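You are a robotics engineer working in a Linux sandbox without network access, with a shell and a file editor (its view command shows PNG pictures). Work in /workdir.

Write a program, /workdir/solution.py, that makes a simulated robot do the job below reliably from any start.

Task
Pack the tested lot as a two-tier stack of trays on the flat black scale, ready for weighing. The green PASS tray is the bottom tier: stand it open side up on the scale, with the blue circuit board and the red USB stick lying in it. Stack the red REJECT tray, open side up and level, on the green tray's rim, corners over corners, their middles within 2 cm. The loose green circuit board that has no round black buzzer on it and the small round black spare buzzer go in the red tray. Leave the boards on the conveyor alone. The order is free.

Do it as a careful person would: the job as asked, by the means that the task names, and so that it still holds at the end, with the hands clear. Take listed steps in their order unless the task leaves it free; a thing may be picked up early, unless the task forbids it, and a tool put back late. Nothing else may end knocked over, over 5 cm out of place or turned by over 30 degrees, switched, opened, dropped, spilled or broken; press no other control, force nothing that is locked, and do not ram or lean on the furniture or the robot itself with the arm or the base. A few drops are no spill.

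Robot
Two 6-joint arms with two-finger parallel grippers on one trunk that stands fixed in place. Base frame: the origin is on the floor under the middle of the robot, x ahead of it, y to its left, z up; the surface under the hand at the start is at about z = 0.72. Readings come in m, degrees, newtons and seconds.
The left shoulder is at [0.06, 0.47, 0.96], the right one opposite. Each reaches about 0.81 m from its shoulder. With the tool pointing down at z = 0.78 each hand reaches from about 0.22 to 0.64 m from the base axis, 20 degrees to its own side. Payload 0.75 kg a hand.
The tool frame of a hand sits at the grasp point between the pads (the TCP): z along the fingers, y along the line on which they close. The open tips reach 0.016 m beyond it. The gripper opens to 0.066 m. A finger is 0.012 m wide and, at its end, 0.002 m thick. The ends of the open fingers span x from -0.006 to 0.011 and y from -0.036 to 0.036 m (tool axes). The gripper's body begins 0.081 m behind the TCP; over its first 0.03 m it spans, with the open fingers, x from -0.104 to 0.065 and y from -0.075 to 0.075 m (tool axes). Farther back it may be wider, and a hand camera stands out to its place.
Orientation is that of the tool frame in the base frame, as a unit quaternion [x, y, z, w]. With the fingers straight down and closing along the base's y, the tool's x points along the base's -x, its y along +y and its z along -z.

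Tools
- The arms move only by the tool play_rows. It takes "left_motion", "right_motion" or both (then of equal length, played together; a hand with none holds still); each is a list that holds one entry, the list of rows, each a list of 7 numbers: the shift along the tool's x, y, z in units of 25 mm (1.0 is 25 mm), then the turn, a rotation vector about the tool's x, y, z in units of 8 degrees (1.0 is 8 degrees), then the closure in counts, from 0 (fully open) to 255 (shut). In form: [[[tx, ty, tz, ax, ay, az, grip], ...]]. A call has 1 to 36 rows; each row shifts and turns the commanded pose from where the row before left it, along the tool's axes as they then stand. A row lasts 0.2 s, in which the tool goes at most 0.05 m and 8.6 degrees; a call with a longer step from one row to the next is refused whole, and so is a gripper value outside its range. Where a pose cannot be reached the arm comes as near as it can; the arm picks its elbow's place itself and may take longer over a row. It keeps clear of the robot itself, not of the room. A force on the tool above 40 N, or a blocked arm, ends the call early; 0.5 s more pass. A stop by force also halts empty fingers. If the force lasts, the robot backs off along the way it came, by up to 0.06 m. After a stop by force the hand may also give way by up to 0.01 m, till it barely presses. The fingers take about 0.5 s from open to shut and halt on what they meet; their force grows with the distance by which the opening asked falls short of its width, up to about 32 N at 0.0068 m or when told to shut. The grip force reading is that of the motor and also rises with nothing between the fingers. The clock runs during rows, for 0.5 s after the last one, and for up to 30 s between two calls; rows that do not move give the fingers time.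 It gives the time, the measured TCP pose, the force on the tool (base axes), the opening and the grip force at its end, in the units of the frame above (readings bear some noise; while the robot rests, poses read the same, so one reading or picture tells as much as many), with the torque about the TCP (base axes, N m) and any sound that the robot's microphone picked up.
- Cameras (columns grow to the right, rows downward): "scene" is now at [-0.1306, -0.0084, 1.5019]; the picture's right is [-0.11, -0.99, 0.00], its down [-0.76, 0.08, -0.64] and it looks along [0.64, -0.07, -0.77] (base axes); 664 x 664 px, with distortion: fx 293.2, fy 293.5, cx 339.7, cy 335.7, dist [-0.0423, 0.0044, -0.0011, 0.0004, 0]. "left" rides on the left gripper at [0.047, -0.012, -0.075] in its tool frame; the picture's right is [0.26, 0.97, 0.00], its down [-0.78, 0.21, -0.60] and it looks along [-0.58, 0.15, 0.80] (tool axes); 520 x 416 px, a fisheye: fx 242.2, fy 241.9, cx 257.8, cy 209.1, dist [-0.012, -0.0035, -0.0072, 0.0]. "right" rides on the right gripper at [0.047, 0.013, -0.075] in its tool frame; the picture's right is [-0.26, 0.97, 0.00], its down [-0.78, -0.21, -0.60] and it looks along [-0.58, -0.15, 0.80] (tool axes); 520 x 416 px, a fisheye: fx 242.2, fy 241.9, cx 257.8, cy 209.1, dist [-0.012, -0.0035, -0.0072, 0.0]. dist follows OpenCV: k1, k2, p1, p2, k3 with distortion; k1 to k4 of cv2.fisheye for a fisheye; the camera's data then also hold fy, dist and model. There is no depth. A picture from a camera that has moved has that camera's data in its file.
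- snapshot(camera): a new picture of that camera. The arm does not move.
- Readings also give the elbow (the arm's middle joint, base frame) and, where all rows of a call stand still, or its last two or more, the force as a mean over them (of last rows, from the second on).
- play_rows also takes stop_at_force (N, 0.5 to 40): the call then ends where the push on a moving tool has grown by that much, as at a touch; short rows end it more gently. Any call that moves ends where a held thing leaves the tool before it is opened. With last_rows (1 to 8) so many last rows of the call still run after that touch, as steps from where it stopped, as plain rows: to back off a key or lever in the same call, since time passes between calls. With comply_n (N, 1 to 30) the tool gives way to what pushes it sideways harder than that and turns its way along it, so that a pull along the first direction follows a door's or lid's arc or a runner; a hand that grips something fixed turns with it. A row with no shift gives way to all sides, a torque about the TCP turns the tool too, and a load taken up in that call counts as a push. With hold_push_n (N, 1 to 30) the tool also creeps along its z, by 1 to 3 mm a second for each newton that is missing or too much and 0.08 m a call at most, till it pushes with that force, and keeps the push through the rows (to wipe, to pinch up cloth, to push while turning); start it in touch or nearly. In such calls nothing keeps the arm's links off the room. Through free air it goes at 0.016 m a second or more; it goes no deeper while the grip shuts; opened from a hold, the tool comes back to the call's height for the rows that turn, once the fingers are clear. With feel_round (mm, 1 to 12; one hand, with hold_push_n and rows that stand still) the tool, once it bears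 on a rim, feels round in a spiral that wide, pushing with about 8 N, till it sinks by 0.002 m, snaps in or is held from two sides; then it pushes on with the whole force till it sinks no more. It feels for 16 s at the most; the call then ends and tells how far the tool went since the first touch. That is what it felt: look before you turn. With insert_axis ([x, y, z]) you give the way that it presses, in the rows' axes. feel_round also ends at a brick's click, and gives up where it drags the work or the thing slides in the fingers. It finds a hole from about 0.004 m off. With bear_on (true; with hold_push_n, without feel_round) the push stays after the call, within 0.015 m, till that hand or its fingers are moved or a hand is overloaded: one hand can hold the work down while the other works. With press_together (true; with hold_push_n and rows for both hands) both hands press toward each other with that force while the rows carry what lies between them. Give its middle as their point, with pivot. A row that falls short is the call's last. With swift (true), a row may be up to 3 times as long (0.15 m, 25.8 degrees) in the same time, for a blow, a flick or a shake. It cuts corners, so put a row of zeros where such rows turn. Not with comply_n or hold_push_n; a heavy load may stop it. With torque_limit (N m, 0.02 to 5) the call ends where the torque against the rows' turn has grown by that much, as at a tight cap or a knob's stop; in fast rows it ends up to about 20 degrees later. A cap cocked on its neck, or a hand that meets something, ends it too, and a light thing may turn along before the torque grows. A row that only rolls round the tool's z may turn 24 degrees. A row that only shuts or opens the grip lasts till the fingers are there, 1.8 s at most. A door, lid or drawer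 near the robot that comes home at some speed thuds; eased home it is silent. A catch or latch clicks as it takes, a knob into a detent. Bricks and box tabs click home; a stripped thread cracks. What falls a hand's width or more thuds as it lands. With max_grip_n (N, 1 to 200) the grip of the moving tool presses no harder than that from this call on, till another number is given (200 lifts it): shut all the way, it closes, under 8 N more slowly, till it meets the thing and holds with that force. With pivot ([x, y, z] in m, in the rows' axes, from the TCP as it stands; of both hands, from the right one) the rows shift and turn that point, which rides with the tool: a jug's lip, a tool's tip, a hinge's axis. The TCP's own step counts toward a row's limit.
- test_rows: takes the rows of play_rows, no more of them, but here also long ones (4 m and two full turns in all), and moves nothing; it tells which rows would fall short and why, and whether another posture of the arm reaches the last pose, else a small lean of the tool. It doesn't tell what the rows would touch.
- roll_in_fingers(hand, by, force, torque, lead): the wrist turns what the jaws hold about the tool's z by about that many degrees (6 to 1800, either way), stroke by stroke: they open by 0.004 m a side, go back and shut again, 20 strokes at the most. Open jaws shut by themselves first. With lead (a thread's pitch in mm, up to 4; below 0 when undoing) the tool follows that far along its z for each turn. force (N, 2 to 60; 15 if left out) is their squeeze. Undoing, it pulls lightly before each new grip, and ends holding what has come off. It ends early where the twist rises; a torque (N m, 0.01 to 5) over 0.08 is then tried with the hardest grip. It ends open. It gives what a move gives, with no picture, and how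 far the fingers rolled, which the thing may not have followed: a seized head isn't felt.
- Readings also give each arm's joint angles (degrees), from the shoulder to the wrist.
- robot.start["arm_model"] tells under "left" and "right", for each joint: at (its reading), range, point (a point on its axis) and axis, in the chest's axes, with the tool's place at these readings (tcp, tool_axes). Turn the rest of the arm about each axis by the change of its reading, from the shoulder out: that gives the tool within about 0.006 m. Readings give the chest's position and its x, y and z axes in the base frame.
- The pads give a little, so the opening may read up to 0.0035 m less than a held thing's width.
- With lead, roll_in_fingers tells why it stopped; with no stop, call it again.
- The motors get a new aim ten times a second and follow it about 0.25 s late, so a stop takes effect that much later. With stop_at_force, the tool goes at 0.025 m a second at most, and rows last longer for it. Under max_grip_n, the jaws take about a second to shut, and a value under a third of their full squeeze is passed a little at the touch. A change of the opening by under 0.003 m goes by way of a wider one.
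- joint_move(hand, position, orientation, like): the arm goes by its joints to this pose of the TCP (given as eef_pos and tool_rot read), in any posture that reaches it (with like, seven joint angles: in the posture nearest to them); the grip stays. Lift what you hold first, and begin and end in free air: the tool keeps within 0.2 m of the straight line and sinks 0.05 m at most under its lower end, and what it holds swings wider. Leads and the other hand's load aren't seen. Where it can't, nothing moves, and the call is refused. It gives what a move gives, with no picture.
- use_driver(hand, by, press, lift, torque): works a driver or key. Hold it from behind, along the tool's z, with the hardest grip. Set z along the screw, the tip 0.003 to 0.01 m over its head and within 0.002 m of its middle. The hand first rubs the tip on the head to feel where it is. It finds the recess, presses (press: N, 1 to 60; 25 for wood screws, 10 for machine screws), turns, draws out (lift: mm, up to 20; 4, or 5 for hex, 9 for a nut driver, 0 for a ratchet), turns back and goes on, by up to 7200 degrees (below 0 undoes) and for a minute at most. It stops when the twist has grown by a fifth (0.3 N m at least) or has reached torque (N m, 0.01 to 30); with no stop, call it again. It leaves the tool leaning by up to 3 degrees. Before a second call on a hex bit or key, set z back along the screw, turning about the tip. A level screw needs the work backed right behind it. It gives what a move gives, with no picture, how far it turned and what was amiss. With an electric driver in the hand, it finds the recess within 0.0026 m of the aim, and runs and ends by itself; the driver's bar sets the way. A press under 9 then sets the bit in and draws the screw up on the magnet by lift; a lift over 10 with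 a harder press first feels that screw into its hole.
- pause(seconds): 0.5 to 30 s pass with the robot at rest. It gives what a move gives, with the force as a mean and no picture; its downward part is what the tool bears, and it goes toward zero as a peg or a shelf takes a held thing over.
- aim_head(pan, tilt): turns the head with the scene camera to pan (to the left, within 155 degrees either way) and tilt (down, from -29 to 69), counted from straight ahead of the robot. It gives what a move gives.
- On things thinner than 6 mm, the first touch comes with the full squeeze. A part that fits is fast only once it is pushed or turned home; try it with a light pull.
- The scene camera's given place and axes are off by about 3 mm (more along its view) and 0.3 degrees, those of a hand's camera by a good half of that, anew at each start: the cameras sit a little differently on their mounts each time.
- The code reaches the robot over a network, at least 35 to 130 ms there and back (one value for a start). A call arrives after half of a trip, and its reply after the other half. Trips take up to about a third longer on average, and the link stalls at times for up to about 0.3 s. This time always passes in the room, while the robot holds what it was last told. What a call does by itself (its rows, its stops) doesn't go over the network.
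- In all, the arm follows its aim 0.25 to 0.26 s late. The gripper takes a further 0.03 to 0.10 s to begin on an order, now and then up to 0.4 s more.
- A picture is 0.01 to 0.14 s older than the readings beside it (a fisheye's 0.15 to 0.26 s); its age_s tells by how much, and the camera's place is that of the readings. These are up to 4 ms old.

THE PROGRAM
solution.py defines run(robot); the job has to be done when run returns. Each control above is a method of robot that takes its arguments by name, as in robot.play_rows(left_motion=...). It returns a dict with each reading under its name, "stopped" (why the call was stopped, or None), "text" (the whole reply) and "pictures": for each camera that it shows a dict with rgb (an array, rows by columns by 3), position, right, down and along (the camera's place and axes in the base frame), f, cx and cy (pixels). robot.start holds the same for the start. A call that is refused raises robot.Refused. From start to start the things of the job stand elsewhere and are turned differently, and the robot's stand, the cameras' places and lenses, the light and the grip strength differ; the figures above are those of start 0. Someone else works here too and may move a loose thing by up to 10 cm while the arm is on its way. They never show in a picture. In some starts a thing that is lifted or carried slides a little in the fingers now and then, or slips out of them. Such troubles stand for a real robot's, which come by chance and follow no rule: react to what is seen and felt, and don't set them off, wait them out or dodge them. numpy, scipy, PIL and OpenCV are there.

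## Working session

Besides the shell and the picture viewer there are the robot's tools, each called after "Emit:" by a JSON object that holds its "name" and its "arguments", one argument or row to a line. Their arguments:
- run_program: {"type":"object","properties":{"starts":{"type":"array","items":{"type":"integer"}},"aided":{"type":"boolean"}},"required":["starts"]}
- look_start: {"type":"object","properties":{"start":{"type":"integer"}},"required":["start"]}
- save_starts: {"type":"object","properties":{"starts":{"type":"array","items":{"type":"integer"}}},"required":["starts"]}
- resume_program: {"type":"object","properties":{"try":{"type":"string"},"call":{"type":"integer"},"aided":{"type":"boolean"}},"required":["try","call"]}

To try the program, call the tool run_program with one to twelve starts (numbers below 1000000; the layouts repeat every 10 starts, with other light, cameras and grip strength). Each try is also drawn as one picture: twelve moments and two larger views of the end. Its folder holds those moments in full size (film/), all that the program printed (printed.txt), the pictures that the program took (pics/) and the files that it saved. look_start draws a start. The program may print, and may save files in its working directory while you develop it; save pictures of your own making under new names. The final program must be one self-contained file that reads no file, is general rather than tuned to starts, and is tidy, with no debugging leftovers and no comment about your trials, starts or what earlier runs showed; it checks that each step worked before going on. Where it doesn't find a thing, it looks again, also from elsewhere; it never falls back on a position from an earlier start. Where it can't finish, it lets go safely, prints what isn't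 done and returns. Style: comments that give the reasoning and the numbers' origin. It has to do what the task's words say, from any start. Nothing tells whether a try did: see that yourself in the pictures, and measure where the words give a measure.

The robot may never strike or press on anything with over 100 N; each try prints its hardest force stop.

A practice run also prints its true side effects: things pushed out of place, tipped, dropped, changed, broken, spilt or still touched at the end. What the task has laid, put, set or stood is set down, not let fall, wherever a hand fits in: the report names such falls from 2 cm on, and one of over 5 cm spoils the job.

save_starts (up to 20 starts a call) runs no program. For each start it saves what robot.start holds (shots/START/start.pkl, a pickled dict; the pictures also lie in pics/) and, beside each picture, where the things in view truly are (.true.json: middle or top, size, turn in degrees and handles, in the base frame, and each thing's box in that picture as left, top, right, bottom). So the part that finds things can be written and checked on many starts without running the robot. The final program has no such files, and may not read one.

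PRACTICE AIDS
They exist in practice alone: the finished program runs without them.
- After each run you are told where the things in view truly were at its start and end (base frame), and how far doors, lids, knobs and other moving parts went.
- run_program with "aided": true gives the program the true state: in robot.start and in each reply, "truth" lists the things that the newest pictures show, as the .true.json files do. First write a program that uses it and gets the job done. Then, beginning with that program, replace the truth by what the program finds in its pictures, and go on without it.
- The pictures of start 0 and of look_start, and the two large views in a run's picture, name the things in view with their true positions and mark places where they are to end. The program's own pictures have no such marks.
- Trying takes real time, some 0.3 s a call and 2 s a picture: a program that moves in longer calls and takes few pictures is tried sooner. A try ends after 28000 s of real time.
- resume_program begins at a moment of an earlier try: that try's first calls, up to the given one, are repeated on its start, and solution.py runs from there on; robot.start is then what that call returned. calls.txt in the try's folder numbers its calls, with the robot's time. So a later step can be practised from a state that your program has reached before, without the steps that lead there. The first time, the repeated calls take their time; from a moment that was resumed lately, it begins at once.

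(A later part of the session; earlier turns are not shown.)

```bash
cd /workdir; cat src/p7_job.py
```

```text
# ---------------------------------------------------------------- the job

# Out of the scene camera's view of the bench and of the other arm's way, inside the guard at the right.
PARKED = {"left": pose((0.30, 0.44, 0.99), down(np.pi)), "right": pose((0.30, -0.37, 0.99), down(np.pi))}
TRAVEL_Z = 0.87  # the finger tips clear the stack, which ends at 0.808 m, by 45 mm
TRIES = 6        # for one thing; the whole job may meet four times as many troubles


class Job:
    def __init__(self, robot):
        self.robot, self.bench = robot, Bench()
        self.arms = [Arm(robot, "left"), Arm(robot, "right")]
        self.gain = white_balance(robot.start["pictures"]["scene"])
        self.plan = None  # of the step in hand
        self.load = None  # the same, while the fingers hold its thing
        self.failed = []  # for each trouble so far, the plan of its step or None

    def other(self, arm):
        return self.arms[arm is self.arms[0]]

    def travel(self, arm, goal):
        """Take the empty hand to goal: up, across over everything on the bench, and down."""
        if arm.hand[2, 3] < TRAVEL_Z - 10 * MM:
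            arm.move(arm.within_reach(raised(arm.hand, TRAVEL_Z - arm.hand[2, 3])))
        arm.grip = 0
        if goal[2, 3] < TRAVEL_Z:
            arm.swing(arm.within_reach(raised(goal, TRAVEL_Z - goal[2, 3])))
            arm.move(goal)
        else:
            arm.swing(goal)

    def park(self, arm):
        if np.abs(minus(arm.hand, PARKED[arm.side])[:3]).max() > 30 * MM:
            self.travel(arm, PARKED[arm.side])

    def survey(self):
        for arm in self.arms:
            self.park(arm)
        self.bench.survey(View(self.robot.snapshot(camera="scene")["pictures"]["scene"], self.gain))

    def seek(self, thing):
        """Look for a thing with the hands' cameras: where it last was, then all over the bench.
        The places lie closer together than the 0.26 m that one look searches."""
        bench = self.bench
        aims = [] if thing.pose is None else [thing.pose[:3, 3]]
        for aim in aims + [np.array([x, y, TABLE]) for y in (-0.12, 0.12, -0.33, 0.34) for x in (0.36, 0.5)]:
            arm = self.arms[bool(aim[1] < 0)]
            self.park(self.other(arm))
            eyes = [aim + (-back, 0, 0.25) for back in (0.02, 0.08, 0.14)]
            with contextlib.suppress(Trouble):  # then it looks from where it is
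                self.travel(arm, vantage(bench, arm, eyes, aim, aim + box((-0.1, -0.12, 0), (0.1, 0.12, 0))))
            fit = bench.sight(arm.view(), thing, aim)
            if fit is not None and fit.share > 0.7:  # it may be anywhere, so the match has to be good
                break
        else:
            thing.put(None)
            thing.astray = False
            raise Trouble("the %s is nowhere to be seen" % thing.name)
        T = fit.pose if thing.aslant else levelled(fit.pose, bench.floor(thing, arm.hand[:3, 3], fit.pose[:3, 3]))
        thing.put(thing.turned_like(T, thing.pose))
        home = bench.homes.get(thing)
        if thing in bench.parts and home.pose is not None and home.covers(T[:3, 3]):
            with contextlib.suppress(Trouble):  # if it does not lie in there well, it is picked up again
                self.check(arm, home, arm.hand, thing)
        self.park(arm)

    def give_up_on(self, thing, why):
        if thing in self.bench.parts:
            self.bench.misses.append((thing, thing.pose))
        raise Trouble(why)

    def look(self, arm, thing, view=None):
        if not self.bench.see(arm, thing, view or arm.view()):
            self.give_up_on(thing, "the %s is not where it was seen" % thing.name)

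    def choose(self, thing):
        self.plan = make_plan(self.bench, self.arms, thing, self.failed)
        if self.plan is None:
            self.give_up_on(thing, "no arm can take the %s to the %s" % (thing.name, self.bench.homes[thing].name))
        return self.plan

    def check(self, arm, tray, like, *more):
        """Look into a tray, with the hand turned much as in the pose like, so that the correction
        it gives holds there. From 0.2 m right above, all four walls show between the fingers."""
        middle = apply(tray.pose, (0, 0, 20 * MM))
        near = arm.chain.shoulder - middle
        near *= (1, 1, 0) / np.linalg.norm(near[:2])
        eyes = [middle + near * shift + (0, 0, 0.2) for shift in (0, 0.03, 0.06)]
        rim = apply(raised(tray.pose, tray.size[2]), tray.rim[0])
        self.travel(arm, vantage(self.bench, arm, eyes, middle, rim, like=like))
        self.contents(arm, tray, *more)

    def contents(self, arm, tray, *more):
        """See that the tray stands where it should, with all that it should hold so far, and more."""
        view = arm.view()
        self.look(arm, tray, view)
        if tray.astray:
            return
        for thing in self.bench.parts:
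            if (thing in more or thing.holder is tray) and not self.bench.lies_in(arm, thing, view):
                raise Trouble("the %s does not lie in the %s" % (thing.name, tray.name))

    def leeway(self, plan, height):
        """The room that the hand has at a height over its grip, with the fingers wide open."""
        T = raised(plan.thing.pose @ plan.grip, height)
        return self.bench.room(plan.thing).clearance(plan.arm.balls(T, plan.arm.q, FULL_GAP)[:-4])

    def cramped(self, plan):
        """Whether a part lies beside something tall, like the conveyor's front plate or the stack,
        which a wide open finger could come down on or behind."""
        return plan.thing in self.bench.parts and self.leeway(plan, LOOK_HEIGHT) < LEVEL_ERROR

    def stoop(self, plan):
        """Go as low over the grip as the fingers can, best wide open, for a last look: the lower,
        the less an error in the hand's tilt matters."""
        arm, goal = plan.arm, plan.thing.pose @ plan.grip
        heights = [z * MM for z in (35, 50, 70) if self.leeway(plan, z * MM) > 6 * MM]
        if self.cramped(plan) or not heights:
            arm.set_gap(plan.opening)
            arm.move(raised(goal, arm.hand[2, 3] - goal[2, 3] - 5 * MM))  # lined up, it goes straight down
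            arm.move(raised(goal, 45 * MM), 12 * MM)
        else:
            arm.move(raised(goal, heights[0]))

    def approach(self, thing):
        """Close in on a thing till two looks in a row show it at one place, the last from just
        over it: someone may move it while the hand is on its way. Gives the plan that fits there."""
        bench, used = self.bench, None
        plan = self.choose(thing)
        for _ in range(TRIES):
            arm, planned = plan.arm, thing.pose
            if used not in (None, arm):
                self.park(used)
            if isinstance(thing, Tray):
                self.check(arm, thing, thing.pose @ plan.grip)
            else:
                if used is not arm:
                    self.check(arm, plan.home, plan.target @ plan.grip)
                height = 125 * MM if self.cramped(plan) else LOOK_HEIGHT  # 30 mm over that plate
                self.travel(arm, raised(thing.pose @ plan.grip, height))
                self.look(arm, thing)
            used = arm
            goal = thing.pose @ plan.grip
            # A plan seeks 15 mm of room, so it holds for a thing that lies that far from where it was thought.
            if (apart(thing.pose, planned) > 15 * MM or plan.opening not in thing.openings
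                    or awkwardness(arm, goal, plan.opening, bench.room(thing), LOOK_HEIGHT)[1] is None
                    or not way(bench, plan, thing.pose, plan.target, None)):
                plan = self.choose(thing)
                continue
            if isinstance(thing, Tray):
                self.travel(arm, raised(goal, 70 * MM))
            self.stoop(plan)
            T = bench.refit(arm.view(), thing, thing.pose)
            if T is not None and apart(T, thing.pose) < 14 * MM:
                thing.put(T if tilt_of(thing.pose) > 1 * DEG else levelled(T))
                return plan
        raise Trouble("the %s does not lie still" % thing.name)

    def straddle(self, plan):
        """With the open finger tips down, see that the buzzer stands between the pads' middles, and
        aim anew till it does. They are 12 mm wide (given), and their edges would squeeze it out."""
        arm, thing, aim = plan.arm, plan.thing, np.zeros(3)
        for _ in range(TRIES):
            view, middle = arm.view(), levelled(plan.held)
            aim[:2] -= 0.5 * (middle - thing.pose)[:2, 3]  # half of the arm's own miss, as a part of it is chance
            T = self.bench.refit(view, thing, middle)
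            if T is None:
                break
            # It is too small for a picture to tell its distance well, but the touch has told that.
            off, sight = (T - middle)[:3, 3], (T - view.place)[:3, 3]
            off -= sight * off[2] / sight[2]
            thing.put(pose(off) @ middle)
            if (np.abs(off @ arm.hand[:3, :2]) < (2.5 * MM, 5 * MM)).all():
                return
            goal = pose(aim) @ thing.pose @ plan.grip
            arm.move(raised(goal, 30 * MM))
            arm.touch_down(goal, 14 * MM)
        raise Trouble("the fingers do not get round the buzzer")

    def pick(self, thing):
        """Grip a thing. The parts are so flat that the finger tips first feel for what they lie on."""
        plan = self.approach(thing)
        arm, goal = plan.arm, thing.pose @ plan.grip
        arm.set_gap(plan.opening)
        if isinstance(thing, Tray):
            arm.move(raised(goal, 26 * MM))  # the tips are just over the rim
            arm.move(goal, 8 * MM, free=False)
        else:
            arm.touch_down(goal, 14 * MM, beyond=not thing.aslant)  # what leans would give way unfelt
        if arm.hand[2, 3] - goal[2, 3] > 16 * MM:  # more than the hand's height can be wrong
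            raise Trouble("the fingers came down on top of the %s" % thing.name)
        if isinstance(thing, Buzzer):
            self.straddle(plan)
        self.load = plan
        arm.set_gap(0, thing.squeeze)
        if not thing.thickness[0] < arm.gap < thing.thickness[1]:
            self.load = None
            raise Trouble("the fingers missed the %s" % thing.name)
        plan.grip = inv(thing.pose) @ arm.hand
        return plan

    def carry(self, plan, end):
        """Take what is held to over the pose end."""
        path = way(self.bench, plan, plan.held, end, plan.arm.q)
        if path is None:
            raise Trouble("there is no way to carry the %s" % plan.thing.name)
        plan.arm.trace(path)
        if plan.arm.gap < plan.thing.thickness[0]:
            raise Trouble("the %s slipped out" % plan.thing.name)

    def release(self, arm):
        """Open by 4 mm a side, which keeps the fingers off the walls, and rise over a tray's 35 mm."""
        self.load = None
        arm.set_gap(arm.gap + 8 * MM)
        arm.move(raised(arm.hand, 45 * MM), 10 * MM)

    def lay(self, thing):
        """Put a thing on the scale or in its tray. A part is checked there at once; the green tray
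        is checked by the next survey, which sees it together with the scale."""
        bench, plan = self.bench, self.pick(thing)
        arm, home = plan.arm, plan.home
        self.carry(plan, plan.target)

        # One picture shows how the thing now sits in the fingers, and the tray under it.
        view = arm.view()
        held = bench.refit(view, thing, plan.held)
        if held is not None:
            plan.grip = inv(held) @ arm.hand
        if home is not bench.scale:
            view.blockers.append((plan.held, Solid(thing.corners, 8 * MM)))
            T = bench.refit(view, home, home.pose)
            if T is None:  # the tray has been moved; all of it shows from higher up
                arm.move(raised(arm.hand, 60 * MM))
                self.look(arm, home)
                self.carry(plan, plan.target)
            else:
                home.put(levelled(T, home.pose[2, 3]), home.holder)

        # Line up 15 mm over the rim, and go down in stages: each one trims the arm's lag for the next.
        goal = plan.target @ plan.grip
        arm.move(raised(goal, home.size[2] - plan.spot[2, 3] + thing.sag + 15 * MM))
        arm.move(raised(goal, 24 * MM), 12 * MM)
        if arm.touch_down(goal, 12 * MM) > 16 * MM:
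            raise Trouble("something is in the way of the %s" % thing.name)
        thing.put(plan.target)
        thing.astray = thing.fallen = False
        self.release(arm)

        if home is not bench.scale:
            twist = arm.twist
            self.check(arm, home, plan.target @ plan.grip, thing)
            # The check takes the tray for level, so a top tier that has tipped shows as a jump in
            # the hand's correction. With one side down in the green tray it would lean by 11 degrees.
            if home is bench.red and tilt_of(pose(R=arm.twist @ twist.T)) > 4 * DEG:
                home.lose()
                raise Trouble("the red tray has tipped")

    def post(self, plan, watcher):
        """A pose from which the free hand's camera looks down on both rims, clear of the other hand.
        An outline is fitted best from inside its walls, so the first choice is 8 mm inside the near one."""
        arm, green, final = plan.arm, plan.home, plan.target @ plan.grip
        middle, side = green.pose[:3, 3], np.sign(watcher.chain.shoulder[1])
        rims = np.vstack([apply(raised(green.pose, z), green.rim[0]) for z in (35 * MM, 100 * MM)])
        beside = np.vstack([arm.balls(raised(final, z), arm.q, 20 * MM)[:-4] for z in (0, 30 * MM, 60 * MM)])
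        eyes = [middle + (0, side * y, z) for y in (0.072, 0.12) for z in (0.28, 0.24)]
        return vantage(self.bench, watcher, eyes, middle + (0, 0, 50 * MM), rims, beside=beside)

    def watch(self, plan, watcher):
        """The watching camera's view, without the hand that holds the red tray."""
        arm, view = plan.arm, watcher.view()
        body = Solid(box((-0.104, -0.075, -0.25), (0.065, 0.075, -0.081)), 8 * MM)  # the gripper's (given)
        view.blockers += [(arm.hand, solid) for solid in finger_solids(arm.gap, 10 * MM) + [body]]
        return view

    def offset(self, plan, watcher, guess):
        """How far the watching camera sees the red tray from its place; this corrects the grip too.
        That camera has not moved since it saw the green tray, so its own error cancels. The height
        matters here, so three walls or more have to fit."""
        T = self.bench.refit(self.watch(plan, watcher), plan.thing, guess, least=0.85)
        if T is None:
            raise Trouble("the red tray is not to be seen over the green one")
        plan.grip = inv(T) @ plan.arm.hand
        return minus(T, plan.target)

    def lift_off(self, plan, watcher):
        """Lift the red tray off again, and see whether it has dragged the green one along. Held 30 mm
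        off towards a corner it shows two walls of that, which are enough as their height is known."""
        arm, green = plan.arm, plan.home
        arm.move(raised(arm.hand, 20 * MM), 8 * MM)
        arm.move(pose((-30 * MM, 30 * MM * np.sign(arm.chain.shoulder[1]), 0)) @ arm.hand, 12 * MM)
        view = self.watch(plan, watcher)
        view.blockers.append((plan.held, Solid(plan.thing.corners, 6 * MM)))
        T = self.bench.refit(view, green, green.pose, SCENE_SIGMA)
        if T is None:
            raise Trouble("the green tray is not to be seen under the red one")
        green.put(levelled(T, green.pose[2, 3]), green.holder)
        arm.move(raised(plan.target, 20 * MM) @ plan.grip, 12 * MM)

    def stack(self):
        """Set the red tray on the green one's rim, guided by the free hand's camera."""
        bench = self.bench
        green, red, plan = bench.green, bench.red, self.pick(bench.red)
        arm, watcher = plan.arm, self.other(plan.arm)
        if apart(plan.held, green.pose) < 0.14:  # it hides the green tray, so it is taken aside first
            self.carry(plan, pose((0, 0.2 * np.sign(arm.chain.shoulder[1]), 0)) @ plan.target)
            red.put(levelled(plan.held, TABLE))
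        self.travel(watcher, self.post(plan, watcher))
        surveyed = green.pose
        self.contents(watcher, green)
        if apart(green.pose, surveyed) > TILTED_ERROR:
            green.put(green.pose)
            raise Trouble("the green tray has been moved on the scale")
        self.carry(plan, plan.target)

        self.offset(plan, watcher, plan.held)
        # The tray stands if two opposite walls of 3 mm bear it. So it is set down, and lifted and
        # aimed anew, till one pair is met within 1.8 mm and the other is about met too. It may hang
        # 3 degrees aslant in the fingers, so that its middle is still 4 mm up when its end touches.
        aim = np.zeros(6)
        for tries_left in reversed(range(7)):
            for height in (17 * MM, 11 * MM):
                arm.move(raised(plus(plan.target, aim), height) @ plan.grip, 12 * MM)
                self.offset(plan, watcher, plan.held)
            arm.touch_down(plus(plan.target, aim) @ plan.grip, 8 * MM, 2 * MM)
            off = self.offset(plan, watcher, plan.held)
            walls = np.abs(off[:3] @ green.pose[:3, :2]) + abs(off[5]) * green.size[1::-1] / 4
            if not tries_left or (off[2] < 4 * MM and walls.min() < 1.8 * MM and walls.max() < 3.5 * MM):
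                break
            aim[:2] -= 0.5 * np.clip(off[:2], -3 * MM, 3 * MM)  # half, as a part of the miss is chance
            self.lift_off(plan, watcher)

        # It counts as stacked only once it is seen to stand by itself, well within the task's 20 mm.
        red.lose(plan.target)
        self.release(arm)
        self.park(arm)
        off = self.offset(plan, watcher, plan.target)
        red.put(plus(plan.target, off))
        if np.abs(off[:3]).max() > 8 * MM or abs(off[5]) > 5 * DEG or tilt_of(red.pose) > 2.5 * DEG:
            raise Trouble("the red tray does not stand squarely on the green one")
        red.put(levelled(red.pose, plan.target[2, 3]), green)
        red.astray = red.fallen = False

    def recover(self):
        """Set down what is still held, where it came from or else where it is, and free the hands."""
        plan = self.load
        if plan is not None:
            arm, thing = plan.arm, plan.thing
            if arm.gap > thing.thickness[0]:
                self.park(self.other(arm))
                with contextlib.suppress(Trouble):
                    if apart(plan.held, thing.pose) > 10 * MM:
                        self.carry(plan, thing.pose)
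                goal = levelled(plan.held, TABLE) @ plan.grip
                with contextlib.suppress(Trouble):
                    arm.touch_down(goal, max(arm.hand[2, 3] - goal[2, 3] - 10 * MM, 0), 4 * MM)
            thing.lose(levelled(plan.held, self.bench.floor_under(thing, plan.held[:3, 3])))
            thing.fallen, self.load = arm.gap <= thing.thickness[0], None
        for arm in self.arms:
            if arm.grip == 255:
                self.release(arm)

    def bring(self, thing):
        """One step of the job."""
        for needed in (self.bench.homes[thing], thing):
            if needed.pose is None or needed.astray:
                self.seek(needed)
        # A part that was found in its tray stays there, unless it fell in: it is to be set down.
        if thing not in self.bench.todo() and not thing.fallen:
            return
        if thing is self.bench.red:
            self.stack()
        else:
            self.lay(thing)

    def work(self):
        """Do step after step till a survey, with both hands parked, leaves nothing that can be done."""
        self.robot.aim_head(pan=0, tilt=55)  # the middle of the bench, from the head
        for arm in self.arms:
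            arm.resync()
        tries = collections.Counter()
        while len(self.failed) < 4 * TRIES:
            self.plan = None
            try:
                self.recover()
                self.survey()
                ready = [t for t in self.bench.todo() if tries[t] < TRIES and self.bench.ready(t)]
                if not ready:
                    return
                # After two tries at a thing the others go first; they may be what hides it.
                thing = min(ready, key=lambda t: tries[t] // 2)
                tries[thing] += 1
                self.bring(thing)
            except Trouble as trouble:
                print("Trying again, as %s." % trouble)
                self.failed.append(self.plan)
        with contextlib.suppress(Trouble):
            self.recover()
            self.survey()


def run(robot):
    job = Job(robot)
    job.work()
    for thing, home in job.bench.homes.items():
        if thing.holder is not home or thing.fallen:
            where = "on" if isinstance(thing, Tray) else "in"
            print("Not done: setting the %s down %s the %s." % (thing.name, where, home.name))
```

```bash
cd /workdir; cat src/p5_bench.py
```

```text
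# ---------------------------------------------------------------- what stands where

# Boxes to keep out of. The robot's stand differs by 5 cm ahead and sideways, so each box is drawn
# where its fixture comes nearest. Parts may lie close to the rear ones, which are therefore shifted
# by as much as the conveyor's front is seen to stand from FRONT.
STAND_PLAY = 0.05
DECK = ((-0.2, -0.7, 0.0), (0.18, 0.7, 0.855))       # what the robot's shoulders stand on
FRAME = ((0.22, -0.62, 0.0), (0.75, -0.51, 1.11))    # the guard at the bench's right end
POST = ((0.63, -0.62, 0.0), (0.75, -0.51, 1.40))     # its far post
CONVEYOR = ((0.65, -0.55, 0.0), (0.72, 0.27, 0.815))
MACHINE = ((0.70, -0.55, 0.0), (1.00, 0.90, 0.93))   # the test station behind the conveyor
PANEL = ((0.52, 0.225, 0.0), (0.75, 0.80, 0.80))     # the controls, with their buttons
NEAR, REAR = (DECK, FRAME, POST), (CONVEYOR, MACHINE, PANEL)
FRONT = np.array([0.652, -0.166, TABLE])
# The bench between these. The boards with a buzzer ride on the conveyor, which is left out of the
# search, so the green board that is found here is the loose one.
BENCH_MIDDLE, BENCH_SPAN = (0.45, 0.04), (0.22, 0.53)
# How far a hand's camera and the scene camera may disagree about a place. The scene camera is off
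# by up to 10 mm on the bench, and a hand by up to 15 mm (measured). A tilt of the hand that has
# not been taken out adds as much again: 6 degrees (given) over the 0.25 m from which it looks.
LEVEL_ERROR, TILTED_ERROR = 25 * MM, 50 * MM


class Bench:
    """What is known of the things, and how pictures bring it up to date."""

    def __init__(self):
        self.front, self.rear = Front("conveyor's front", "blue", (740, 4, 95, 0, 95)), np.eye(4)
        self.scale = Scale("scale", "dark", (220, 170, 18, 0, 18))
        self.green = Tray("green tray", "green", (160, 120, 35, 0, 35))
        self.red = Tray("red tray", "red", (160, 120, 35, 0, 35))
        self.blue = Board("blue board", "blue", (94, 62, 12, 3.5, 5))
        self.board = Board("green board", "green", (94, 62, 12, 3.5, 5))
        # The stick's second shape is that on its narrow side, where it may land after a slip.
        self.stick = Stick("USB stick", "red", (43.5, 18, 9, 2.5, 6.5), (43.5, 9, 18, 2.5, 15.5))
        self.buzzer = Buzzer("buzzer", "dark", (12.6, 12.6, 10, 0, 10))
        self.parts = [self.blue, self.board, self.stick, self.buzzer]
        # Large before small: each is found first, and then kept from passing for those after it.
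        self.things = [self.scale, self.green, self.red] + self.parts
        # Where each thing goes. Of those that are ready, the first in this order is taken.
        self.homes = {self.buzzer: self.red, self.green: self.scale, self.stick: self.green,
                      self.blue: self.green, self.red: self.green, self.board: self.red}
        self.misses = []  # (thing, pose) where the scene camera saw a part and a hand did not get it

    def todo(self):
        return [thing for thing, home in self.homes.items() if thing.holder is not home]

    def ready(self, thing):
        """Whether its home is in place; the red tray, as a lid, also waits for what goes under it.
        Parts that lie where the stack is to be built are packed first, wherever their trays stand."""
        if self.green.holder is None and self.scale.pose is not None:
            loose = [t for t in self.parts if t.holder is None and t.pose is not None]
            on_scale = [t for t in loose if any(self.scale.covers(c, -10 * MM) for c in apply(t.pose, t.corners))]
            if on_scale:
                return thing in on_scale
            # Up to 60 mm behind the scale, the stack would hide the buzzer and be in the hand's way.
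            if thing is self.buzzer and thing in loose and self.scale.covers(thing.pose[:3, 3] - (60 * MM, 0, 0)):
                return True
        first = [self.homes[thing]] + [self.stick, self.blue] * (thing is self.red)
        return not set(first) & set(self.todo())

    def others(self, thing=None):
        """The things whose place is known, but for this one and what it holds."""
        return [t for t in self.things if t.pose is not None and (thing is None or thing not in (t, t.holder))]

    def room(self, thing):
        """What the hand that takes a thing must keep clear of."""
        return Room(self.rear, [t for t in self.others() if t is not thing])

    def spots(self, thing):
        """Where a thing may go, in its home's frame."""
        home = self.homes[thing]
        if thing is self.green:
            # The pan's middle lies 18 mm beyond the scale's, away from the tare button. 12 mm is
            # well on the pan and spares the arms some reach.
            far = np.sign(home.pose[0, 0])
            return [flat(far * 12 * MM, 0, home.size[2], yaw) for yaw in (np.pi / 2, -np.pi / 2)]
        if thing is self.red:
            return [flat(0, 0, home.size[2], yaw) for yaw in (0, np.pi)]

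        # A tray takes a board and a small part, each at its own end of the 154 x 114 mm floor.
        mate = next(t for t in self.parts if self.homes[t] is home and t is not thing)
        end = np.sign(mate.seat[0, 3]) if mate.holder is home else 0
        if isinstance(thing, Board):
            # As near the middle as 9 mm from its mate allows, and at least 7 mm from the wall.
            xs = (-23 * MM, 23 * MM)
            if end:
                near = (end * apply(mate.seat, mate.rim[0])[:, 0]).min()
                xs = [-end * np.clip(thing.size[0] / 2 + 9 * MM - near, 0, 23 * MM)]
            return [flat(x, 0, WALL, yaw) for x in xs for yaw in (0, np.pi)]
        # The right end if both are free, as far from the wall as leaves the board its room.
        end = -end or -np.sign(home.pose[1, 0])
        x, turns = (44, (90, -90)) if thing is self.stick else (41, range(0, 360, 30))
        return [flat(end * x * MM, y * MM, WALL, yaw * DEG) for y in (0, -12, 12) for yaw in turns]

    def masked(self, view, thing):
        """The view, without what other things hide or could pass off as this one."""
        masked = copy.copy(view)
        masked.blockers = list(view.blockers)
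        if isinstance(thing, (Stick, Buzzer)):
            # The panel has small red and black buttons.
            masked.blockers.append((self.rear, Solid(box(*PANEL), 15 * MM)))
        for other in self.others(thing):
            if other in self.parts and self.things.index(other) > self.things.index(thing):
                continue
            if other in self.parts or other.colour == thing.colour:
                # All of it, unless it is in the tier below the one that is looked into.
                if not (thing.holder is self.red and other.pose[2, 3] < self.red.pose[2, 3] - 10 * MM):
                    masked.blockers.append((other.pose, Solid(other.corners, 4 * MM)))
            elif isinstance(other, Tray) and not (thing.aslant or other is thing.holder or thing is self.red):
                # Only its walls, and not for what may stand on them or is known to lie between them.
                masked.blockers += [(other.pose, Solid(box(*wall), 1 * MM)) for wall in other.blocks()]
        return masked

    def floor(self, thing, eye, point):
        """The height at which a thing stands that is seen from eye in the direction of point: in or
        on a tray, on the scale or on the bench. A part that seems less than 20 mm in on a top more
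        likely lies beside it; a tray that seems 20 mm out is too wide to stand beside it."""
        for holder in (self.red, self.green, self.scale):
            if holder.pose is None or self.things.index(holder) >= self.things.index(thing):
                continue
            inside = isinstance(holder, Tray) and thing in self.parts
            z = holder.pose[2, 3] + (WALL if inside else holder.size[2])
            middle = eye + (point - eye) * (z + thing.outline_z.mean() - eye[2]) / (point[2] - eye[2])
            if holder.covers(middle, 0 if inside else -20 * MM if thing in self.parts else 20 * MM):
                return z
        return TABLE

    def floor_under(self, thing, point):
        return self.floor(thing, point + (0, 0, 1), point)

    def floors(self, thing, point):
        """The heights at which a thing may have come to lie near a point; a large one also on a rim."""
        near = point + np.array(list(itertools.product((-0.09, 0, 0.09), (-0.09, 0, 0.09), [0])))
        rims = {tray.pose[2, 3] + tray.size[2] for tray in self.others(thing)
                if thing.aslant and isinstance(tray, Tray) and tray.covers(point, 0.06)}
        return rims | {self.floor_under(thing, p) for p in near}

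    def spot(self, view, thing, middle, span, base, sigma):
        """The best fit of a thing in a view, on whatever it stands; None if there is none."""
        view = self.masked(view, thing)
        for fit in find(view, thing, middle, span, base, sigma):
            point = apply(fit.pose, (0, 0, thing.outline_z.mean()))
            z = self.floor(thing, view.place[:3, 3], point)
            if abs(z - base) > 10 * MM and not thing.aslant:
                fit = (find(view, thing, point[:2], (0.06, 0.06), z, sigma) + [fit])[0]
            # What the scene camera sees where a hand has twice got nothing is something else.
            if sigma is HAND_SIGMA or sum(t is thing and apart(T, fit.pose) < 15 * MM for t, T in self.misses) < 2:
                return fit
        return None

    def refit(self, view, thing, guess, sigma=HAND_SIGMA, least=0.6):
        """The thing's pose close to a guess, from a view that may show only a part of it; of a
        tray, the share least of what shows has to fit. The guess itself if too little is in view
        to tell; None if the thing is not there."""
        view, tray, enough = self.masked(view, thing), isinstance(thing, Tray), min(len(thing.rim[0]) / 4, 15)
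        fit = fit_outline(view, thing, guess if tray else search_near(view, thing, guess, 10 * MM)[1], sigma)
        if fit.shown < enough:
            return guess
        # A label's edge can pass for a wall's, and two walls fit at any height. So unless all of a tray
        # fits, it is sought as far round, up and down as a hand may be off. Its colour decides, or,
        # where too little of that is in view to count, the nearness to the guess.
        if tray and fit.share < 0.95:
            starts = [raised(guess, dz) for dz in np.arange(-30, 31, 10) * MM if abs(dz) < 6 * sigma[2]]
            others = [fit_outline(view, thing, search_near(view, thing, T, TILTED_ERROR)[1], sigma) for T in starts]
            fit = max([fit] + [other for other in others if other.share > 0.8 and other.count >= enough],
                      key=lambda fit: max(search_near(view, thing, fit.pose, 0, [0])[0], thing.faint) * fit.share ** 2
                      / (1 + np.sum(((fit.pose - guess)[:3, 3] / TILTED_ERROR) ** 2)))
        return fit.pose if fit.share > (least if tray else thing.least) else None

    def stands(self, view):
        """Whether the scene camera shows the stack where a hand left it; its place is noted anew.
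        Only a strip of the green tray shows; 16 mm leaves that some error within the task's 20 mm."""
        green, red = self.green, self.red
        T = self.refit(view, red, red.pose, SCENE_SIGMA)
        if T is None or apart(T, red.pose) > TILTED_ERROR:
            return False
        view, below = copy.copy(view), levelled(T @ inv(red.seat), green.pose[2, 3])
        view.blockers = view.blockers + [(T, Solid(red.corners))]
        if apart(T, search_near(view, green, below, 40 * MM, [0])[1]) > 16 * MM:
            return False
        green.put(below, green.holder)
        return True

    def survey(self, view):
        """Find the scale, the trays and all that is not yet packed in the scene camera's view.
        What is astray is left to the hands' cameras, which can tell a slant."""
        middle, span = FRONT[:2] + STAND_PLAY / 2, np.full(2, 2 * STAND_PLAY)
        score, T = search(view, self.front, middle, span, TABLE, self.front.cell, [90 * DEG])[0]
        if score > self.front.faint:
            self.rear = pose(T[:3, 3] - FRONT)
        # The fixtures are masked where they are farthest, so as to hide nothing on the bench.
        view.blockers = [(pose((STAND_PLAY, STAND_PLAY * (fixture is PANEL), 0)), Solid(box(*fixture)))
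                         for fixture in REAR]
        scale, green, red = self.scale, self.green, self.red
        if red.holder is green and not self.stands(view):
            red.lose()
        covered = red.holder is green or (red.astray and green.pose is not None and green.covers(red.pose[:3, 3], 0.08))
        for thing in self.things:
            if thing in self.parts:
                hidden = thing.holder is not None
            else:
                hidden = covered or (thing is scale and green.astray)
            if hidden or thing.astray:
                continue
            fit = self.spot(view, thing, BENCH_MIDDLE, BENCH_SPAN, TABLE, SCENE_SIGMA)
            # A tray on the scale hides its far edge, and a fit may then slide by 20 mm along the
            # rest. So the scale keeps its place, unless it shows well somewhere else.
            if thing is scale and scale.pose is not None and fit is not None and (
                    apart(fit.pose, scale.pose) < 30 * MM or fit.score < 2 * scale.faint):
                continue
            if fit is not None:
                thing.put(thing.turned_like(levelled(fit.pose), thing.pose), thing.holder)
            elif thing.pose is not None and thing in self.parts:
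                thing.lose()
        if scale.pose is None or green.pose is None or green.astray or (covered and green.holder is scale):
            return
        # Within these bounds the green tray rests firmly on the pan, clear of the tare button.
        off = minus(green.pose, scale.pose @ self.spots(green)[0])
        square = np.linalg.norm(off[:3]) < 12 * MM and abs(wrap(off[5], np.pi)) < 8 * DEG
        green.put(green.pose, scale if square else None)

    def sight(self, view, thing, middle):
        """The best fit of a thing round a point in a hand's view; None if there is none.
        Someone may have moved it by 10 cm (given), and the hand's error comes on top of that."""
        lost = thing.astray or thing.pose is None
        shapes, bases = (thing.shapes, self.floors(thing, middle)) if lost else ([thing.shape], [middle[2]])
        best, lies = None, thing.shape
        for shape, base in itertools.product(shapes, bases):
            thing.take_shape(shape)
            fit = self.spot(view, thing, middle[:2], (0.13, 0.13), base, HAND_SIGMA)
            if fit is not None and (best is None or fit.score > best.score):
                best, lies = fit, shape
        thing.take_shape(lies)
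        return best

    def see(self, arm, thing, view):
        """Look for a thing round where it should be, and tell whether it is there.
        A clear view of a tray corrects the hand's pose; any other view corrects the thing's."""
        before = thing.pose
        fit = self.sight(view, thing, before[:3, 3])
        if fit is None:
            return False
        T = thing.turned_like(fit.pose, before)
        # An uncorrected hand may be off by 6 degrees and more (given), a corrected one by about 2.
        level = tilt_of(T) < (4 if thing.aslant else 9) * DEG
        sure = fit.share > 0.85 and fit.spread[3:5].max() < 2 * DEG
        if isinstance(thing, Tray) and level and sure and not thing.astray:
            # The tray is level, so the tilt that shows is the camera's and is taken out about the camera.
            eye = view.place[:3, 3]
            known = pose(eye, levelled(T)[:3, :3] @ T[:3, :3].T) @ pose(-eye) @ T
            known = levelled(known, self.floor(thing, eye, apply(known, (0, 0, thing.outline_z.mean()))))
            # As far as the hand's own error can explain the rest, the tray is where the scene
            # camera saw it. Beyond that it has been moved, and only its height and level are known.
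            if apart(known, before) < LEVEL_ERROR and abs(minus(known, before)[5]) < 9 * DEG:
                known = levelled(before, known[2, 3])
            arm.correct(T, known)
            view.place, T = arm.hand @ arm.mount, known
        elif level:
            T = levelled(T)
        thing.put(T, thing.holder)
        if thing.astray and isinstance(thing, Board):
            thing.note_side(view)
        return True

    def lies_in(self, arm, thing, view):
        """Whether the view shows a part down in its tray, with every corner between the walls and
        under the rim; it is noted either way. One that is already packed may also be out of sight."""
        home, packed = self.homes[thing], thing.holder is not None
        thing.put(thing.pose, home)
        if self.see(arm, thing, view):
            corners = apply(thing.seat, thing.corners)
            inside = (np.abs(corners) < home.size * (0.5, 0.5, 1) + (4 * MM, 4 * MM, 0)).all()
        else:
            inside = packed and self.masked(view, thing).shows(apply(thing.pose, thing.corners)).mean() < 0.6
        if inside:
            thing.seat, thing.astray = levelled(thing.seat, WALL), False
        else:
            thing.lose()
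        return inside
```

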